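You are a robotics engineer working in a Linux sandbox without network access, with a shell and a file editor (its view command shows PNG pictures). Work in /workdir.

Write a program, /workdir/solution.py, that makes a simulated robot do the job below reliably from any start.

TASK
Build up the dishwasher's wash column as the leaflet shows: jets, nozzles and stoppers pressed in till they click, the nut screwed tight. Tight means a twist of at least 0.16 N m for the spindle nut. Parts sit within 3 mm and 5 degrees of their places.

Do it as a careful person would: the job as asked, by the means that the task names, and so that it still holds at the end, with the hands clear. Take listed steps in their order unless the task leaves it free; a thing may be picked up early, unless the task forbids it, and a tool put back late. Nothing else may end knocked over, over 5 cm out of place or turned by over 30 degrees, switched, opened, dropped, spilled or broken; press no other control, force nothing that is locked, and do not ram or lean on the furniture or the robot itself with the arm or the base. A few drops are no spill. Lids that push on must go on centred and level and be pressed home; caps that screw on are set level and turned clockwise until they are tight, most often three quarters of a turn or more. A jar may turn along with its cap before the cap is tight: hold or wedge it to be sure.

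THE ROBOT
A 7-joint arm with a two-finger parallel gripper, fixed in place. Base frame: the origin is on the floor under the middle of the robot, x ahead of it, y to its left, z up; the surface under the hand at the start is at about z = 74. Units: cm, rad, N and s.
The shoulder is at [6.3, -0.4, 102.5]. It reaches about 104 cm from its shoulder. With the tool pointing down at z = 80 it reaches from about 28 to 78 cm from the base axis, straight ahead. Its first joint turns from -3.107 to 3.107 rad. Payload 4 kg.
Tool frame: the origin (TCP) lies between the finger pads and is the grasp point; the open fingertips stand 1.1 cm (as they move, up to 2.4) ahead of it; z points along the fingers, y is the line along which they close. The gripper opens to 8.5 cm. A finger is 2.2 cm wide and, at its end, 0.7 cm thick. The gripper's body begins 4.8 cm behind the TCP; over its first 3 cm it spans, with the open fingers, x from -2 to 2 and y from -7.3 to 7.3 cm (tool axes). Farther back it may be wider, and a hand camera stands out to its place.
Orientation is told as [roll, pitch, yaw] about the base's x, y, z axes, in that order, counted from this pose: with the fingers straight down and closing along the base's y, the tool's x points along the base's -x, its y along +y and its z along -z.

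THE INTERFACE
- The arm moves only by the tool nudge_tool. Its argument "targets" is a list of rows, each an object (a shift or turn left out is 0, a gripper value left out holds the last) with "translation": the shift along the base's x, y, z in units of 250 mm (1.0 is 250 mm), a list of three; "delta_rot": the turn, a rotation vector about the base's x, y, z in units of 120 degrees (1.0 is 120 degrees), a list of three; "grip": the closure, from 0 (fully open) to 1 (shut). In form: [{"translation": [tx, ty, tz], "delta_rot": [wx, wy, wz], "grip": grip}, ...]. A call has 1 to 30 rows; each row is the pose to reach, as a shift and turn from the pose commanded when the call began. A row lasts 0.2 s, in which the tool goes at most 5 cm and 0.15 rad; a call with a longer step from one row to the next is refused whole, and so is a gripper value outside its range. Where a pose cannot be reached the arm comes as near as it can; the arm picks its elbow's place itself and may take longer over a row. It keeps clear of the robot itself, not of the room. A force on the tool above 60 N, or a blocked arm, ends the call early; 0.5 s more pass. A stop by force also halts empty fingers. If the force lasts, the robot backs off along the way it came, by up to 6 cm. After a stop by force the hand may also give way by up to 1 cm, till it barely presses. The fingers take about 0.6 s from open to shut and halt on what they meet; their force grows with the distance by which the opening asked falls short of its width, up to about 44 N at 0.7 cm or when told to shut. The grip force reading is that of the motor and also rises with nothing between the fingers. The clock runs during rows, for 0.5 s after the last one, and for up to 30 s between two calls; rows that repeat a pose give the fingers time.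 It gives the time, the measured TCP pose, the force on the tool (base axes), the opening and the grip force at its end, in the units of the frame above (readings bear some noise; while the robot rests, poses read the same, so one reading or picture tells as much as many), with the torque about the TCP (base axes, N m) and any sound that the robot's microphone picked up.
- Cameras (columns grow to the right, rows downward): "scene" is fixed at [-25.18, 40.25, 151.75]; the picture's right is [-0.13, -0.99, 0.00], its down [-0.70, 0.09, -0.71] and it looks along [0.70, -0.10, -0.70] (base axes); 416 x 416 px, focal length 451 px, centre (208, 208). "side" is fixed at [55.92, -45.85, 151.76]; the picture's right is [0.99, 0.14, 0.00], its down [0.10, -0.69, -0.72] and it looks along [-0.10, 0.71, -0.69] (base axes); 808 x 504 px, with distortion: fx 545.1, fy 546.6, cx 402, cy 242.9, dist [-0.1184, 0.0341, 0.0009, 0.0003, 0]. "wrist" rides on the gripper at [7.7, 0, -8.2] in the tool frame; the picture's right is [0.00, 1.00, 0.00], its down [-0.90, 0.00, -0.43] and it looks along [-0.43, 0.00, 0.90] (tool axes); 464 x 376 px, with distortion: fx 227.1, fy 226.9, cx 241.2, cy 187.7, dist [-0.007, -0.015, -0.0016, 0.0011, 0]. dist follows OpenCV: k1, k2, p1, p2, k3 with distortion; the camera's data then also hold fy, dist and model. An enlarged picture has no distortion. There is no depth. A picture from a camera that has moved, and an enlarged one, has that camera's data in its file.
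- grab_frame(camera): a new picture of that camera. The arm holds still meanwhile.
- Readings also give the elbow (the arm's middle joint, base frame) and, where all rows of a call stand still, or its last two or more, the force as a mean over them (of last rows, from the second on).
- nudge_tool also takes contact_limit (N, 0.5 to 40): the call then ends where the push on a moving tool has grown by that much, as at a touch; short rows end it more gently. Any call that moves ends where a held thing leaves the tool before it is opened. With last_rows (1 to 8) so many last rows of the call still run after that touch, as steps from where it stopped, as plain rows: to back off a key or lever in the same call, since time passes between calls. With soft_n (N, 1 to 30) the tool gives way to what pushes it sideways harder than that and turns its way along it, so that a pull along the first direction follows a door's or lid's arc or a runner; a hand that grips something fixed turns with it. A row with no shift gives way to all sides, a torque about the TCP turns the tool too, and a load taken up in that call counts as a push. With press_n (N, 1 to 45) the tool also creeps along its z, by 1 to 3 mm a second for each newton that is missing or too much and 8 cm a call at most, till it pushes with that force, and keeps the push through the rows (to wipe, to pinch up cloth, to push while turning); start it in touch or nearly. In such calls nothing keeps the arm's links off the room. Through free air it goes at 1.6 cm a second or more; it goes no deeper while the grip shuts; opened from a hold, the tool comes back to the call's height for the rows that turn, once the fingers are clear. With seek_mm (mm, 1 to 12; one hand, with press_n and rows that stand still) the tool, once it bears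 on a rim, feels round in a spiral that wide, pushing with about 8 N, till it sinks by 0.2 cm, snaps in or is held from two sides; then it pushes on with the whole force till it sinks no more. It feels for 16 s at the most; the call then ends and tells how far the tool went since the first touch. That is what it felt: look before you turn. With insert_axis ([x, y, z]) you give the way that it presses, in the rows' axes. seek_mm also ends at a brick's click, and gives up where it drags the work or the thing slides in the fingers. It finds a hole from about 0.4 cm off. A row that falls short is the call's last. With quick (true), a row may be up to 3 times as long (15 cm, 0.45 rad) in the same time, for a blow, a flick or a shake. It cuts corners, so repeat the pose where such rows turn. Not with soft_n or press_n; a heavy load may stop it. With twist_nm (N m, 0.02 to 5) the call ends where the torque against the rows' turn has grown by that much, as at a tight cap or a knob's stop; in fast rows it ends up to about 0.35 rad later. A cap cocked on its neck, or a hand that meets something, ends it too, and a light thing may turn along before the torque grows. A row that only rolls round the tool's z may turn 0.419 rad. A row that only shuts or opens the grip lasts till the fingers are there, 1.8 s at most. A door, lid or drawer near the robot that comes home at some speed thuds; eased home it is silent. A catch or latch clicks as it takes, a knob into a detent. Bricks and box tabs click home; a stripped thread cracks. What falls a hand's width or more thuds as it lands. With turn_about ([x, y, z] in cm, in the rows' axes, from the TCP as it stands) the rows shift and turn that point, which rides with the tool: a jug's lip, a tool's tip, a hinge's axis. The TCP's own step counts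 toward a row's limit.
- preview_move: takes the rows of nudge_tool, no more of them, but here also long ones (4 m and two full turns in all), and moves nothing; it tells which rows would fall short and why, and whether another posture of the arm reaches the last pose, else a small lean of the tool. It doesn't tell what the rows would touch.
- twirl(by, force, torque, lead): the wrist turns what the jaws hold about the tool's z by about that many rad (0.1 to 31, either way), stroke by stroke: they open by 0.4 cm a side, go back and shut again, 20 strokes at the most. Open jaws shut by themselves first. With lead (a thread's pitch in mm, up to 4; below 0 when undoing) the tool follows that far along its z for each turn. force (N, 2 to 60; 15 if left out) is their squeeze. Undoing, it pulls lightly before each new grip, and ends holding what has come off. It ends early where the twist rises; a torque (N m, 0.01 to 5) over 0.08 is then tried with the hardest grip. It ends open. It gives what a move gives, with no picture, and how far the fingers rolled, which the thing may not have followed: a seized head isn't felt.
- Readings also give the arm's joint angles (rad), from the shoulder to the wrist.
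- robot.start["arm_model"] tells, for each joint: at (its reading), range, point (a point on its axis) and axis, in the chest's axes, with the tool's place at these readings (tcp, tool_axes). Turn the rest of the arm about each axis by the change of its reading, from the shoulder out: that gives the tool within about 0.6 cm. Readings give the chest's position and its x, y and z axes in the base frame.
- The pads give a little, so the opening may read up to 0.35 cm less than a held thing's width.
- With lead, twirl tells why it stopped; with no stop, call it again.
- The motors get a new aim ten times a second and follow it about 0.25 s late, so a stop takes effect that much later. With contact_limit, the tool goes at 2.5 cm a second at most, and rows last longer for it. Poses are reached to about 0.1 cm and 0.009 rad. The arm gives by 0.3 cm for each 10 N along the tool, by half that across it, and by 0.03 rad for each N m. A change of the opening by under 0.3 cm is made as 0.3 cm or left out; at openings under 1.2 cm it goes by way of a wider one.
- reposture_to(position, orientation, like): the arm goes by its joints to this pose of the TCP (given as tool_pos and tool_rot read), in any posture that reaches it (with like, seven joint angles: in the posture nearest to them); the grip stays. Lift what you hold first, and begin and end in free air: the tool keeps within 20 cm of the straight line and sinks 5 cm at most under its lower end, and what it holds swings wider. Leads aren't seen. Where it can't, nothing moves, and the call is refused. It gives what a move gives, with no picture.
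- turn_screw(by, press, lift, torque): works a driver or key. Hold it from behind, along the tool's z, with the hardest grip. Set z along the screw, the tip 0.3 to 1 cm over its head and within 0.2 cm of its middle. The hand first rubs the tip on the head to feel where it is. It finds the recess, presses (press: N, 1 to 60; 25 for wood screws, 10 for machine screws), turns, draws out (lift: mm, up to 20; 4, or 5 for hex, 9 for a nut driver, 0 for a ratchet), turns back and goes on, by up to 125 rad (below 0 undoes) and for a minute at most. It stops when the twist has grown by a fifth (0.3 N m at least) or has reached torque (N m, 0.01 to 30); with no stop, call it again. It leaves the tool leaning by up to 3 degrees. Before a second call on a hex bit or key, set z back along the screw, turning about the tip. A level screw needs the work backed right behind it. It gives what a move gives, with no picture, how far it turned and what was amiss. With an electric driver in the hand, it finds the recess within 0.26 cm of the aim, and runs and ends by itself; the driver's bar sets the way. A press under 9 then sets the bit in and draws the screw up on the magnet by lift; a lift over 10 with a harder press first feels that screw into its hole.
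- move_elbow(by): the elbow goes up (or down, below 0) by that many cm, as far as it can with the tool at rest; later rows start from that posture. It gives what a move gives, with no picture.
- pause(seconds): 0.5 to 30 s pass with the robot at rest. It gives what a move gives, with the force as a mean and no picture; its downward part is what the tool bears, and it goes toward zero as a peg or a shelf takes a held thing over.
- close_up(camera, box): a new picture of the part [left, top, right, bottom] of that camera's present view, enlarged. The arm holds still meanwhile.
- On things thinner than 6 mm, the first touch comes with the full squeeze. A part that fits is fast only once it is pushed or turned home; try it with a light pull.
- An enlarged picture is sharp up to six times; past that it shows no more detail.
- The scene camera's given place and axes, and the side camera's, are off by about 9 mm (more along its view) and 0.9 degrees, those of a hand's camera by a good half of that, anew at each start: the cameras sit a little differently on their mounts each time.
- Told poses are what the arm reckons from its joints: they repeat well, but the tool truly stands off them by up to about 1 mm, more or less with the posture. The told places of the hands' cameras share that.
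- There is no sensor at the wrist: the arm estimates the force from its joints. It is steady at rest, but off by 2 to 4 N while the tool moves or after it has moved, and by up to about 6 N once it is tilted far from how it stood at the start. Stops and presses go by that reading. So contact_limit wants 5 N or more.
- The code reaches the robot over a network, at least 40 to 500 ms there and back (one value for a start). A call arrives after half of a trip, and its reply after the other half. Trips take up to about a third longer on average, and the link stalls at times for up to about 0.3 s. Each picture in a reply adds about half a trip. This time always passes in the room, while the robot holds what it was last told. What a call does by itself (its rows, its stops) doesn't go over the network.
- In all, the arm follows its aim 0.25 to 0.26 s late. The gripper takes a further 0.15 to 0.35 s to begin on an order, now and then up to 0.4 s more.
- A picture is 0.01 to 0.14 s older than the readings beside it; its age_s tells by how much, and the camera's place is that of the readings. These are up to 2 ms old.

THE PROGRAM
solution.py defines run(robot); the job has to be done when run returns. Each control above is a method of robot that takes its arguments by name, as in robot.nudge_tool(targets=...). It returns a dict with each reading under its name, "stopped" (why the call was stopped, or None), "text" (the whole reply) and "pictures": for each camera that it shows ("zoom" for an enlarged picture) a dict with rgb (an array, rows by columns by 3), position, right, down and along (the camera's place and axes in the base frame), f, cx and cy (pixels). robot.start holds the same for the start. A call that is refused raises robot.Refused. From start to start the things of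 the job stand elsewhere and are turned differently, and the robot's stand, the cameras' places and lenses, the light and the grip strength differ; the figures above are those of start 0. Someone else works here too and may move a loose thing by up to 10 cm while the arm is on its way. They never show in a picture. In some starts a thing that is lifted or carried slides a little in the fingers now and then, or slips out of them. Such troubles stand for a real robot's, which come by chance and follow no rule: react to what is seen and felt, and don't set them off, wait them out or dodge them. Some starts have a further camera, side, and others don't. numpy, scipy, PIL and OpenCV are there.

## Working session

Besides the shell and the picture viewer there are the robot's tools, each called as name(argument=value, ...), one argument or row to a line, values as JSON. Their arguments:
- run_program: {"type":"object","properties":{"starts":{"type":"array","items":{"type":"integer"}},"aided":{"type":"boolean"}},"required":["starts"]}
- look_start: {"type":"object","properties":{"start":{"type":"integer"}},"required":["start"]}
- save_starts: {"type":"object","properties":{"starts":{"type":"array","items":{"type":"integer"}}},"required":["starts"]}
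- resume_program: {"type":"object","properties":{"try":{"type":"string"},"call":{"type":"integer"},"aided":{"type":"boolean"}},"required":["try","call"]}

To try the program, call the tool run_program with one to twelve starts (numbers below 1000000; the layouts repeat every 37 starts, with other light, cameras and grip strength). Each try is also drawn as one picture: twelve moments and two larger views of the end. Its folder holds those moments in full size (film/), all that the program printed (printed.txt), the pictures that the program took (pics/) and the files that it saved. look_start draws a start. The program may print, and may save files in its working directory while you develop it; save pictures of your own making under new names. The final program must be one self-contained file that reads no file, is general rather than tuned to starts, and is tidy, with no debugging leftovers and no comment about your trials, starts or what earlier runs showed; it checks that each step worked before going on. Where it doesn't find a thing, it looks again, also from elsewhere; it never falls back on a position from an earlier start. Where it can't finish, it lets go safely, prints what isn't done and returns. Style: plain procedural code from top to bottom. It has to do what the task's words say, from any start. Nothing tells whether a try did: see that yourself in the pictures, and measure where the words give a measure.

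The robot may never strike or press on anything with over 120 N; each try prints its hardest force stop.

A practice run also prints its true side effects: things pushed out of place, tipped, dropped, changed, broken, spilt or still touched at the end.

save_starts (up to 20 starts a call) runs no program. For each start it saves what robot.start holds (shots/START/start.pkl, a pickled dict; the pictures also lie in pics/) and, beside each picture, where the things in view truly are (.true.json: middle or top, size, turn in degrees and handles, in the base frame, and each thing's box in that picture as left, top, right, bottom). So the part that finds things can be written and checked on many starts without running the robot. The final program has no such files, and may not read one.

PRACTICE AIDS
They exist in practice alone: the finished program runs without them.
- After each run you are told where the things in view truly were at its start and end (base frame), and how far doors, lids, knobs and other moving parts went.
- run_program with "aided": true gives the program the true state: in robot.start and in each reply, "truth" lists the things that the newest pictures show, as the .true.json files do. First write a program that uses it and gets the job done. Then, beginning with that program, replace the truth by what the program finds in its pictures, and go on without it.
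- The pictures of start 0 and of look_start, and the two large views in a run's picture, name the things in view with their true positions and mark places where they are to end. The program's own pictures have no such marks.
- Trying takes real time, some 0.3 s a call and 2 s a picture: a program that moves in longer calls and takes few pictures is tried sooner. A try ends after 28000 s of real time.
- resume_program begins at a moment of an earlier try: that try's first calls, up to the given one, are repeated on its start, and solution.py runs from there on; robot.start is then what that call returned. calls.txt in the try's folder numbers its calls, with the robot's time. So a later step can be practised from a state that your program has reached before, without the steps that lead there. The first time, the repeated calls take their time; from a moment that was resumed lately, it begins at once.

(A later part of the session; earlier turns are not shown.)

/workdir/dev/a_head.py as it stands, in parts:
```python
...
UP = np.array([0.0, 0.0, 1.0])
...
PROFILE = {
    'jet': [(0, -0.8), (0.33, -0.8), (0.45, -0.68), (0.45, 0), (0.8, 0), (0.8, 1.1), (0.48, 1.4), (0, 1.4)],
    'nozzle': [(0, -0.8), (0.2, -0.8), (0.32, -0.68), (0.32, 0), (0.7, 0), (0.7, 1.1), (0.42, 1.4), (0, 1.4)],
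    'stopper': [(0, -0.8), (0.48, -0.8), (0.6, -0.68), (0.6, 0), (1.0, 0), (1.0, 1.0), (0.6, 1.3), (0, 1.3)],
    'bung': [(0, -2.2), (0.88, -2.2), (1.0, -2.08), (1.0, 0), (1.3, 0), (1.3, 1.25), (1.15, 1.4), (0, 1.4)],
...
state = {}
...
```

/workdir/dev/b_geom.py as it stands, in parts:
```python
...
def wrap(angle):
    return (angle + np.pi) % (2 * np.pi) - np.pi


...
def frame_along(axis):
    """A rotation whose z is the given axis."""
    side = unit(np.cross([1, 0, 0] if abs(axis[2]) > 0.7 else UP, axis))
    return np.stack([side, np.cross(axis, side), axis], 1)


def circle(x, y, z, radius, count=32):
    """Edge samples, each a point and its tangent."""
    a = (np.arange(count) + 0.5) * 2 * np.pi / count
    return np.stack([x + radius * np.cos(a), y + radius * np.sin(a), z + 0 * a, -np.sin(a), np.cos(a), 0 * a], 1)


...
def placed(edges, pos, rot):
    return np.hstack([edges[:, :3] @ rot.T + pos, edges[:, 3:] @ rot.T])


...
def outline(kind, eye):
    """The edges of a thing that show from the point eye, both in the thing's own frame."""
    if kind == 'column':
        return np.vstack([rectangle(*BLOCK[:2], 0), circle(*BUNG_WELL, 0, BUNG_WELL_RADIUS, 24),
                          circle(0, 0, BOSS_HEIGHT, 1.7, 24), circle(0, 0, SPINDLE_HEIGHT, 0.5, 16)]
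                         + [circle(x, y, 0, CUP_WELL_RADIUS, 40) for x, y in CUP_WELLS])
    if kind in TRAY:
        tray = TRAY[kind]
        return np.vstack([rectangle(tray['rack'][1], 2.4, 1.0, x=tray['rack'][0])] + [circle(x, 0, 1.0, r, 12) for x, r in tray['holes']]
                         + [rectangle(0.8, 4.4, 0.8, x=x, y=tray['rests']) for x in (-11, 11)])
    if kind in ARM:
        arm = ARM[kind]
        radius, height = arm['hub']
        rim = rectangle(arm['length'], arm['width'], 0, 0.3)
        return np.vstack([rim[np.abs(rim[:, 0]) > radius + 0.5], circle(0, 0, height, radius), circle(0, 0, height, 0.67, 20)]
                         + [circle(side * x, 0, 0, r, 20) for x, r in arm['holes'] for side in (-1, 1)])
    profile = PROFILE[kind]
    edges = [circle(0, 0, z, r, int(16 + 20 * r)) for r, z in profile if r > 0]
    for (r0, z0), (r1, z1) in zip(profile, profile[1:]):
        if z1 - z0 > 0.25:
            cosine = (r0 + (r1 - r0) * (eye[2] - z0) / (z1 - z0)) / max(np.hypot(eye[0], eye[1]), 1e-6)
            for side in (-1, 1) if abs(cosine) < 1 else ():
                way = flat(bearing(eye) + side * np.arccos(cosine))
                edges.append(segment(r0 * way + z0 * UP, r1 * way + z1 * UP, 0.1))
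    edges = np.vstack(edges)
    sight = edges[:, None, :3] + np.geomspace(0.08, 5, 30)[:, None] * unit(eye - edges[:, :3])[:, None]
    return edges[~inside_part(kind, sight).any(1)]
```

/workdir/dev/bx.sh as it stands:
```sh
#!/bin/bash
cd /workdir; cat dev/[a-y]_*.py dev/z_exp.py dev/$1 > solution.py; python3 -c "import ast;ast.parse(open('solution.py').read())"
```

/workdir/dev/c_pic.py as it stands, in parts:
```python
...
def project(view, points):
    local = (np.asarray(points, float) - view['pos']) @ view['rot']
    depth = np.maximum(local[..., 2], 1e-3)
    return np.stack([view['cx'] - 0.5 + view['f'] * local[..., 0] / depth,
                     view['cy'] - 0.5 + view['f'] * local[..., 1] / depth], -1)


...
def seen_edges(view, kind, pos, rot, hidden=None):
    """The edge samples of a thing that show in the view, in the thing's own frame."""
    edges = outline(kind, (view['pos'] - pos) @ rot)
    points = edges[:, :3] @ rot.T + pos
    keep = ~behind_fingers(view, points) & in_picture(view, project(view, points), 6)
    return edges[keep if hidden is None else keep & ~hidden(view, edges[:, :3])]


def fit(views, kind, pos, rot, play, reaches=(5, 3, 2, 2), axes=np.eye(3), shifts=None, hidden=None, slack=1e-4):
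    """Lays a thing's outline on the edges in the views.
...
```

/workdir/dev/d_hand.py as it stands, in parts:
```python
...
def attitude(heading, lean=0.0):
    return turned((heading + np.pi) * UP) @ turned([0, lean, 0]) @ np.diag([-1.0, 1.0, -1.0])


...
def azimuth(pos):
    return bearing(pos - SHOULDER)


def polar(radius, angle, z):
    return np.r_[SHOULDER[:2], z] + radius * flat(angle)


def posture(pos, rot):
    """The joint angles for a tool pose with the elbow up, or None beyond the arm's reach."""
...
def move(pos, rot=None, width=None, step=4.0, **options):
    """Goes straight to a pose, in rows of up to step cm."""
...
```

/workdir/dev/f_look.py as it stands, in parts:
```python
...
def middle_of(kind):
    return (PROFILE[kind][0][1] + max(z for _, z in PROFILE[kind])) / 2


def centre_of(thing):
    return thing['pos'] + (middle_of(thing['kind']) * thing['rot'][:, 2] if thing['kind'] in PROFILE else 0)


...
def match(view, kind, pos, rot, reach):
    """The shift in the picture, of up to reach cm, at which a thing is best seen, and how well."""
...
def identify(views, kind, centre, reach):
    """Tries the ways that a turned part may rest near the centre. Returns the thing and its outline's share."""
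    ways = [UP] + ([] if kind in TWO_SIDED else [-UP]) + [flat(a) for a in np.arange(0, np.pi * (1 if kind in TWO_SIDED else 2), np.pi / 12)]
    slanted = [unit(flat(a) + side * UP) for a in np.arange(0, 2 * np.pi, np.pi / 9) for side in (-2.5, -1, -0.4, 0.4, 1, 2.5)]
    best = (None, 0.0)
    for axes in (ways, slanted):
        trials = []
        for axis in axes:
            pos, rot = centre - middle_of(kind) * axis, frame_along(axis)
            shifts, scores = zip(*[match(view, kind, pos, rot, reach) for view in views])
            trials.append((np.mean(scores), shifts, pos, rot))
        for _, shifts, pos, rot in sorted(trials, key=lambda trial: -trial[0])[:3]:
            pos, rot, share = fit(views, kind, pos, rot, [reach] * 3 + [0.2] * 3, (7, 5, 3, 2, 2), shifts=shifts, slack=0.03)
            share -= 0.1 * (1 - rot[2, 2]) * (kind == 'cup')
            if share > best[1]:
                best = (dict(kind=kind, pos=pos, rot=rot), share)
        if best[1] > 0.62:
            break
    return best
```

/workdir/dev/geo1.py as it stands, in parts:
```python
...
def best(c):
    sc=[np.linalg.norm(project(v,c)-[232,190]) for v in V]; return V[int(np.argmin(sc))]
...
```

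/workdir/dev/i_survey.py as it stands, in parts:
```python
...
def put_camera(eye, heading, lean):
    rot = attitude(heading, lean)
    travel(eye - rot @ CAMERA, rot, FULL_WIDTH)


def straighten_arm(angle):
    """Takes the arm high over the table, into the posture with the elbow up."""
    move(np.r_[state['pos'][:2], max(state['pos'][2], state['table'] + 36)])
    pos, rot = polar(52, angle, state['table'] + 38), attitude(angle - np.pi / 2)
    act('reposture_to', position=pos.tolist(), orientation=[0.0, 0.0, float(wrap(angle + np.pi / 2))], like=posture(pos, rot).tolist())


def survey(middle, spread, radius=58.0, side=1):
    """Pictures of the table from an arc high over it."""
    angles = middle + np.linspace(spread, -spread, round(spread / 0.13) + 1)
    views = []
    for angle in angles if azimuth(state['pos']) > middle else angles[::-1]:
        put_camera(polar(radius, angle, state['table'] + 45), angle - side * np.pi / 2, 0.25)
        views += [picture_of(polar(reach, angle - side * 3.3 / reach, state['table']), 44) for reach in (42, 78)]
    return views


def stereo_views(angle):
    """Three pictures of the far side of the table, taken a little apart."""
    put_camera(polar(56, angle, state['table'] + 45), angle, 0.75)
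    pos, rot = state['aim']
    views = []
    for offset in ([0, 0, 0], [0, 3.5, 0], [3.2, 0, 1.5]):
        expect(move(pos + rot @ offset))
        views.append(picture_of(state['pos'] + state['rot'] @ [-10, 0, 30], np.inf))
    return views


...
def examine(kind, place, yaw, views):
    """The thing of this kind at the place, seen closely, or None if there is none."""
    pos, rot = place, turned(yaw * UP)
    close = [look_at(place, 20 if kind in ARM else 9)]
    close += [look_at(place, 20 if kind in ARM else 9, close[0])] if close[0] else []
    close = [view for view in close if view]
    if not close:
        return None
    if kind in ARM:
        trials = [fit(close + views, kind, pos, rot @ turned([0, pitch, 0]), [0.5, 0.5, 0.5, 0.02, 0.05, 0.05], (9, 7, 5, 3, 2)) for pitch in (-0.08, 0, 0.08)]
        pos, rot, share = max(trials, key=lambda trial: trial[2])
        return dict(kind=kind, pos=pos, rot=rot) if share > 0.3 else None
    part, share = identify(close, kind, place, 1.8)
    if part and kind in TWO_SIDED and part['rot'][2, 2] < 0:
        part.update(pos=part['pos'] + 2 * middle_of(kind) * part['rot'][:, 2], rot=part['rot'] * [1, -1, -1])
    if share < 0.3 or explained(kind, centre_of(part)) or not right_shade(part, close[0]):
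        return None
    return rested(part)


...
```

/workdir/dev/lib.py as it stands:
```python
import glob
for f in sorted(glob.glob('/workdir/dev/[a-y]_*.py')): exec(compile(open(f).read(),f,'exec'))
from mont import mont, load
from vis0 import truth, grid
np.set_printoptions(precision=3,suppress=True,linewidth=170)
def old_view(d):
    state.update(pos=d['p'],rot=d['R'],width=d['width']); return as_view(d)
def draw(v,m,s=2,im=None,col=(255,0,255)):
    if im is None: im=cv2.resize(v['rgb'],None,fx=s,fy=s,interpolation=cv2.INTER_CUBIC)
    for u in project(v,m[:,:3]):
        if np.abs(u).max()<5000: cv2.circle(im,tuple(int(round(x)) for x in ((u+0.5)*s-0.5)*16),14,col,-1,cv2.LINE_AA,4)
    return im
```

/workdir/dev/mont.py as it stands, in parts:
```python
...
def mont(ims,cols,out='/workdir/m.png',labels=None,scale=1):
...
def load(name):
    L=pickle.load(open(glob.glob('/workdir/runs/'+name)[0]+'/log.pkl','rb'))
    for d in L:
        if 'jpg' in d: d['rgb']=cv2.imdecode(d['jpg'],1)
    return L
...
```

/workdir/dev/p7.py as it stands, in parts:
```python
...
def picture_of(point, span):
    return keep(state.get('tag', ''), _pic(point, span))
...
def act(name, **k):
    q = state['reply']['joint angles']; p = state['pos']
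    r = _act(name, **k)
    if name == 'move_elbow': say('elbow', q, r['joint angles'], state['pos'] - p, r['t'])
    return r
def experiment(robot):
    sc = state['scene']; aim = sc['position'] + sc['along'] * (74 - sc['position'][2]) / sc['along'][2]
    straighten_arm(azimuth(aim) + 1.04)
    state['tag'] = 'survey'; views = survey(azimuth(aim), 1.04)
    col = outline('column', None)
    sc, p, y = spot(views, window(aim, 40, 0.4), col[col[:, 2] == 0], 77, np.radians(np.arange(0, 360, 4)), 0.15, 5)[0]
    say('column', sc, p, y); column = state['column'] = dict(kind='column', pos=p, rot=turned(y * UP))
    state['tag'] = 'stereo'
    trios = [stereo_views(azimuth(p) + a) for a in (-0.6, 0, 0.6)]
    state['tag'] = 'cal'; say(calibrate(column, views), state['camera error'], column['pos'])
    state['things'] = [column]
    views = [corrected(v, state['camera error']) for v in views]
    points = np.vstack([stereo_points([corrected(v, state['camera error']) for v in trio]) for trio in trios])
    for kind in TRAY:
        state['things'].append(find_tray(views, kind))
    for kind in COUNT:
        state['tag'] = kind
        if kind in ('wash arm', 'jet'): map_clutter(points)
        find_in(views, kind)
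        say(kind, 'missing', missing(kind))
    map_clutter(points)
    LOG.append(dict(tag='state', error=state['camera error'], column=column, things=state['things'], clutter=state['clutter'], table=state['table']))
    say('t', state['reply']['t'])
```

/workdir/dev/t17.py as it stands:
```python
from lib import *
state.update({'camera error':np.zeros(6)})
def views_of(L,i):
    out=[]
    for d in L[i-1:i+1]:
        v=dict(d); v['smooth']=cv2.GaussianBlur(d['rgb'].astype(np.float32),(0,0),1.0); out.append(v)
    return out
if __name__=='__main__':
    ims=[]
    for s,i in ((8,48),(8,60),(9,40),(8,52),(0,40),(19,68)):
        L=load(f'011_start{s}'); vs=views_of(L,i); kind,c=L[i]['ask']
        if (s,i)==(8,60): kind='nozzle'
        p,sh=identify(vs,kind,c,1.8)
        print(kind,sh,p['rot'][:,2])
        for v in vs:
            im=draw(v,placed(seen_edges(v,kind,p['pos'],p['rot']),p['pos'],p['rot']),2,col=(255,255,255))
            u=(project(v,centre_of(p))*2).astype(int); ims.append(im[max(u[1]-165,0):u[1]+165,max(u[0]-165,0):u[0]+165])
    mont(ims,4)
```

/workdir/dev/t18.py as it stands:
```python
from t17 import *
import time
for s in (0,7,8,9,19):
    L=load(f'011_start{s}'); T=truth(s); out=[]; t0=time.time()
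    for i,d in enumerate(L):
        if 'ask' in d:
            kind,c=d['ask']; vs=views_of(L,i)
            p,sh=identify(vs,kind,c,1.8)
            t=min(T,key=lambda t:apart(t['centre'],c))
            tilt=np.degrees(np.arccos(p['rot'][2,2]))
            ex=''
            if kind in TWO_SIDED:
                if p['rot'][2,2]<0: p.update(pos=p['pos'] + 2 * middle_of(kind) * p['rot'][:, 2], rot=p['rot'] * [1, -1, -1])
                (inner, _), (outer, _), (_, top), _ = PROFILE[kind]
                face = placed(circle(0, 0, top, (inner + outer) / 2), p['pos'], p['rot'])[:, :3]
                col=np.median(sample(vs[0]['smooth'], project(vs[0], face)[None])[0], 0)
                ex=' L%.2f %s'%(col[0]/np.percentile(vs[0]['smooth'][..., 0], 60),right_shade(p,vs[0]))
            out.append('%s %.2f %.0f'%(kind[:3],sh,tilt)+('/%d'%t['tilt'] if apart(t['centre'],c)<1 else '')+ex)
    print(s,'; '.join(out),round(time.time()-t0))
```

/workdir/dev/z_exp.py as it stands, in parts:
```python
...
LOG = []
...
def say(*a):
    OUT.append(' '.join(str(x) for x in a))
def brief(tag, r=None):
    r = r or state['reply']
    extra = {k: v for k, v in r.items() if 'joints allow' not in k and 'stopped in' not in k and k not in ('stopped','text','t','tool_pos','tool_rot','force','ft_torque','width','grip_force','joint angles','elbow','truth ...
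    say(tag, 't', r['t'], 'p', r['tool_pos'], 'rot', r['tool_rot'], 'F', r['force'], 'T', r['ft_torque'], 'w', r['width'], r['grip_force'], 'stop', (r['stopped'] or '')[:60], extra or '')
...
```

View /workdir/m.png

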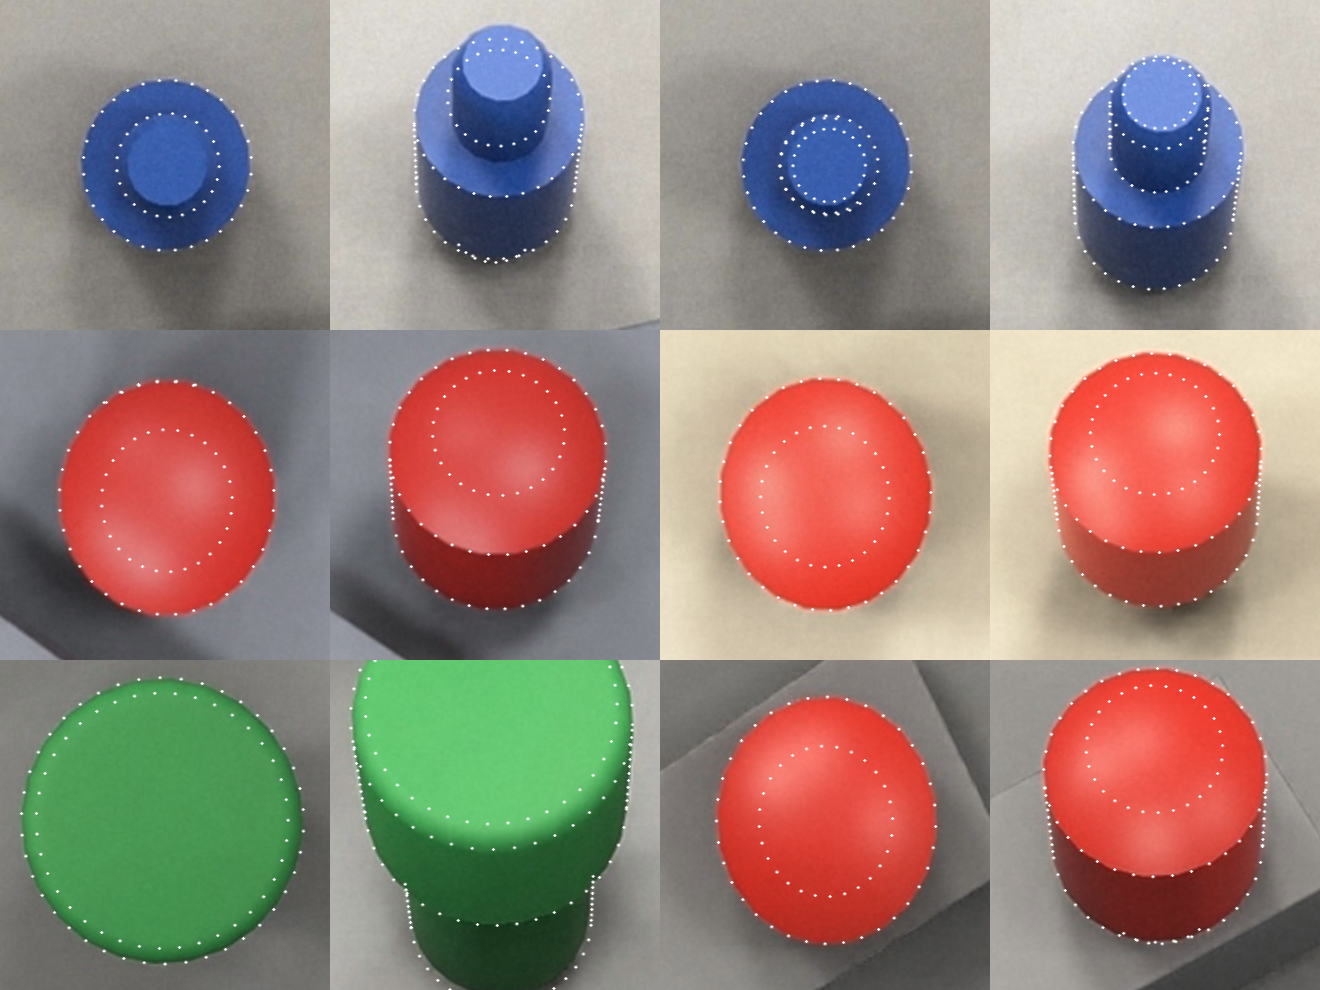

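```bash
cd /workdir/dev; cat > ed.py <<'E'
def sub(f,a,b):
    s=open(f).read(); assert s.count(a)==1,(f,a,s.count(a)); open(f,'w').write(s.replace(a,b))
def cut(f,start,end,new):
    s=open(f).read(); i=s.index(start); j=s.index(end,i+1) if end else len(s); open(f,'w').write(s[:i]+new+s[j:])
E
python3 - <<'E'
from ed import *
sub('a_head.py',"(1.0, 0), (1.0, 1.0), (0.6, 1.3), (0, 1.3)]","(1.0, 0), (1.0, 1.0), (0, 1.25)]")
sub('a_head.py',"[(0, -0.8), (0.33, -0.8), (0.45, -0.68), (0.45, 0), (0.8, 0), (0.8, 1.1), (0.48, 1.4), (0, 1.4)]","[(0, -0.8), (0.36, -0.8), (0.45, -0.68), (0.45, 0), (0.8, 0), (0.8, 1.1), (0.48, 1.4), (0.2, 1.4), (0, 1.4)]")
sub('a_head.py',"[(0, -0.8), (0.2, -0.8), (0.32, -0.68), (0.32, 0), (0.7, 0), (0.7, 1.1), (0.42, 1.4), (0, 1.4)]","[(0, -0.8), (0.22, -0.8), (0.32, -0.68), (0.32, 0), (0.7, 0), (0.7, 1.1), (0.42, 1.4), (0.17, 1.4), (0, 1.4)]")
sub('b_geom.py',"edges = [circle(0, 0, z, r, int(16 + 20 * r)) for r, z in profile if r > 0]","edges = [circle(0, 0, z, r, int(16 + 20 * r)) for (r, z), (_, below) in zip(profile, np.roll(profile, 1, 0)) if r > 0 and not 0 < z - below < 0.2]")
E
cat > t19.py <<'E'
from t17 import *
ims=[]
for s,i in ((8,46),(0,46),(0,66),(9,44),(8,66),(7,42)):
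    L=load(f'011_start{s}'); vs=views_of(L,i); kind,c=L[i]['ask']
    for ax in (UP,-UP):
        pos,rot=c-middle_of(kind)*ax,frame_along(ax)
        shifts,scores=zip(*[match(v,kind,pos,rot,1.8) for v in vs])
        pos,rot,sh=fit(vs,kind,pos,rot,[1.8]*3+[.2]*3,(7,5,3,2,2),shifts=shifts,slack=.03)
        print(kind,np.array(scores),sh,pos,rot[:,2])
    p,sh=identify(vs,kind,c,1.8)
    for v in vs:
        im=draw(v,placed(seen_edges(v,kind,p['pos'],p['rot']),p['pos'],p['rot']),2,col=(255,255,255))
        u=(project(v,centre_of(p))*2).astype(int); ims.append(im[max(u[1]-125,0):u[1]+125,max(u[0]-125,0):u[0]+125])
mont(ims,4)
E
python3 t19.py; python3 t18.py
```

```text
jet [0.892 0.811] 0.63598263 [22.181 64.84  74.434] [-0.004  0.005  1.   ]
jet [0.928 0.835] 0.8719057 [22.177 64.846 75.536] [-0.002 -0.    -1.   ]
jet [0.875 0.91 ] 0.97959185 [27.54  44.741 75.584] [ 0.004 -0.002  1.   ]
jet [0.842 0.902] 0.54591745 [27.544 44.741 76.675] [-0.007 -0.004 -1.   ]
nozzle [0.87  0.899] 0.7640207 [66.495 12.939 75.519] [ 0.007 -0.004  1.   ]
nozzle [0.845 0.906] 0.60157704 [66.502 12.937 76.609] [-0.012  0.003 -1.   ]
jet [0.892 0.892] 0.9248753 [31.238 54.806 75.603] [-0.    -0.005  1.   ]
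jet [0.858 0.887] 0.51516193 [31.241 54.799 76.695] [-0.024  0.006 -1.   ]
nozzle [0.914 0.927] 0.73921734 [66.436 19.88  75.608] [-0.007 -0.004  1.   ]
nozzle [0.89  0.937] 0.5523756 [66.425 19.876 76.699] [ 0.021 -0.015 -1.   ]
jet [0.759 0.764] 0.29159957 [29.598 49.365 74.773] [ 0.005 -0.024  1.   ]
jet [0.738 0.741] 0.2821969 [29.561 49.332 75.8  ] [ 0.034  0.014 -0.999]
0 jet 0.88 90/90; jet 0.86 90/90; jet 0.94 89/90; jet 0.98 0/0; sto 0.98 0/0; sto 0.95 0/0; bun 0.92 1/0; rin 0.91 0/0 L1.84 True; rin 0.92 0/0 L1.83 True; bus 0.90 0/0 L1.50 True; noz 0.90 89; noz 0.88 90/90; noz 0.86 90; noz 0.76 0; cup 0.74 0/0; cup 0.73 0/0; nut 0.67 2 L0.74 True 2
7 jet 0.96 90/90; jet 0.87 137/137; jet 0.96 90/90; jet 0.92 90/90; sto 0.97 0/0; sto 0.99 0/0; bun 0.93 0/0; rin 0.92 0/0 L1.67 True; rin 0.93 0/0 L1.88 True; bus 0.95 0/0 L0.98 True; noz 0.93 90/90; noz 0.93 90; noz 0.80 90; noz 0.88 91; cup 0.77 0/0; cup 0.86 0/0; nut 0.81 1 L0.56 True 3
8 jet 0.92 90/90; jet 0.91 89/90; jet 0.93 90/90; jet 0.87 180/180; sto 0.87 91/90; sto 0.95 1/0; bun 0.92 0/0; rin 0.90 1/0 L1.81 True; rin 0.91 0/0 L1.90 True; bus 0.88 0/0 L0.95 True; bus 0.30 88 L0.82 True; noz 0.83 90/90; noz 0.86 90; noz 0.74 0; noz 0.25 87/0; noz 0.28 88/0; cup 0.81 0/0; cup 0.77 1/0; nut 0.77 1 L0.58 True 4
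9 jet 0.92 91/90; jet 0.90 90/90; jet 0.92 0/0; jet 0.87 137/136; sto 0.98 0/0; sto 0.98 1/0; bun 0.86 2/0; rin 0.90 0/0 L1.76 True; rin 0.92 0/0 L1.72 True; bus 0.87 0/0 L1.44 True; noz 0.92 90; noz 0.92 90/90; noz 0.89 88; noz 0.93 90; cup 0.73 0/0; cup 0.65 1/0; nut 0.78 2 L0.69 True 3
19 jet 0.92 90/90; jet 0.88 90/90; jet 0.82 90/90; jet 0.94 90/90; sto 0.99 0/0; sto 0.95 0/0; bun 0.90 1/0; rin 0.92 0/0 L1.74 True; rin 0.91 0/0 L1.72 True; bus 0.84 0/0 L1.15 True; noz 0.84 91; noz 0.92 89; noz 0.89 89/90; noz 0.84 90; cup 0.76 0/0; cup 0.77 0/0; nut 0.72 1 L0.66 True 3
```

View /workdir/m.png

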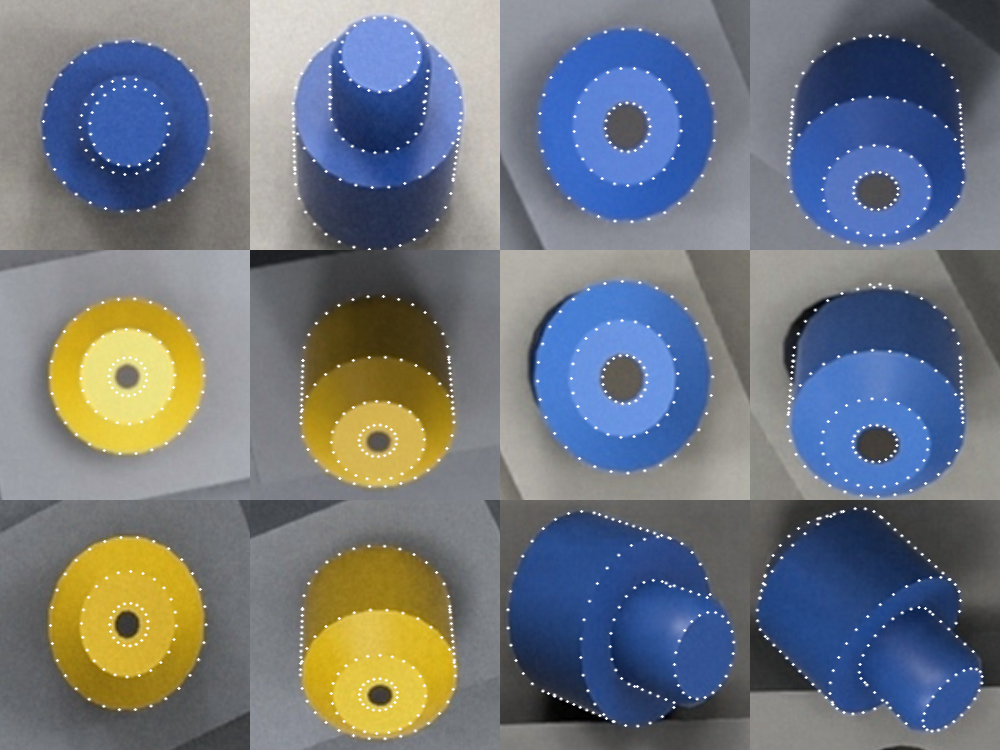

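```bash
cd /workdir/dev; python3 - <<'E'
from ed import *
sub('a_head.py',"(0.42, 1.4), (0.17, 1.4)","(0.42, 1.4), (0.1, 1.4)")
sub('f_look.py',"if best[1] > 0.62:","if best[1] > 0.75:")
sub('i_survey.py',"if share < 0.3 or explained","if share < 0.45 or explained")
cut('i_survey.py','def straighten_arm','def survey','''def straighten_arm():
    """Takes the hand high over the table, and the arm into the posture with the elbow up."""
    move(np.r_[state['pos'][:2], max(state['pos'][2], state['table'] + 36)])
    joints, angle = state['reply']['joint angles'], azimuth(state['pos'])
    if abs(joints[2]) > 0.3:
        pos, heading = polar(50, angle, state['table'] + 38), angle + np.sign(joints[6]) * np.pi / 2
        try:
            act('reposture_to', position=pos.tolist(), orientation=[0.0, 0.0, float(wrap(heading + np.pi))], like=posture(pos, attitude(heading)).tolist())
        except state['robot'].Refused:
            act('move_elbow', by=20)


''')
cut('i_survey.py','def survey','def stereo_views','''def survey(middle, spread, radius=58.0):
    """Pictures of the table from an arc high over it."""
    angles, side = middle + np.linspace(spread, -spread, round(spread / 0.13) + 1), np.copysign(1, state['reply']['joint angles'][6])
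    views = []
    for angle in angles if azimuth(state['pos']) > middle else angles[::-1]:
        put_camera(polar(radius, angle, state['table'] + 45), angle + side * np.pi / 2, 0.25)
        views += [picture_of(polar(reach, angle + side * 3.3 / reach, state['table']), 44) for reach in (42, 78)]
    return views


''')
sub('p7.py',"straighten_arm(azimuth(aim) + 1.04)","straighten_arm(); brief('straight'); say(state['reply']['joint angles'])")
sub('p7.py',"    say('t', state['reply']['t'])","    say('t', state['reply']['t']); LOG[:] = [d for d in LOG if d['tag'] not in ('stereo', 'cal')]")
E
./bx.sh p7.py
```

```text
(no output)
```

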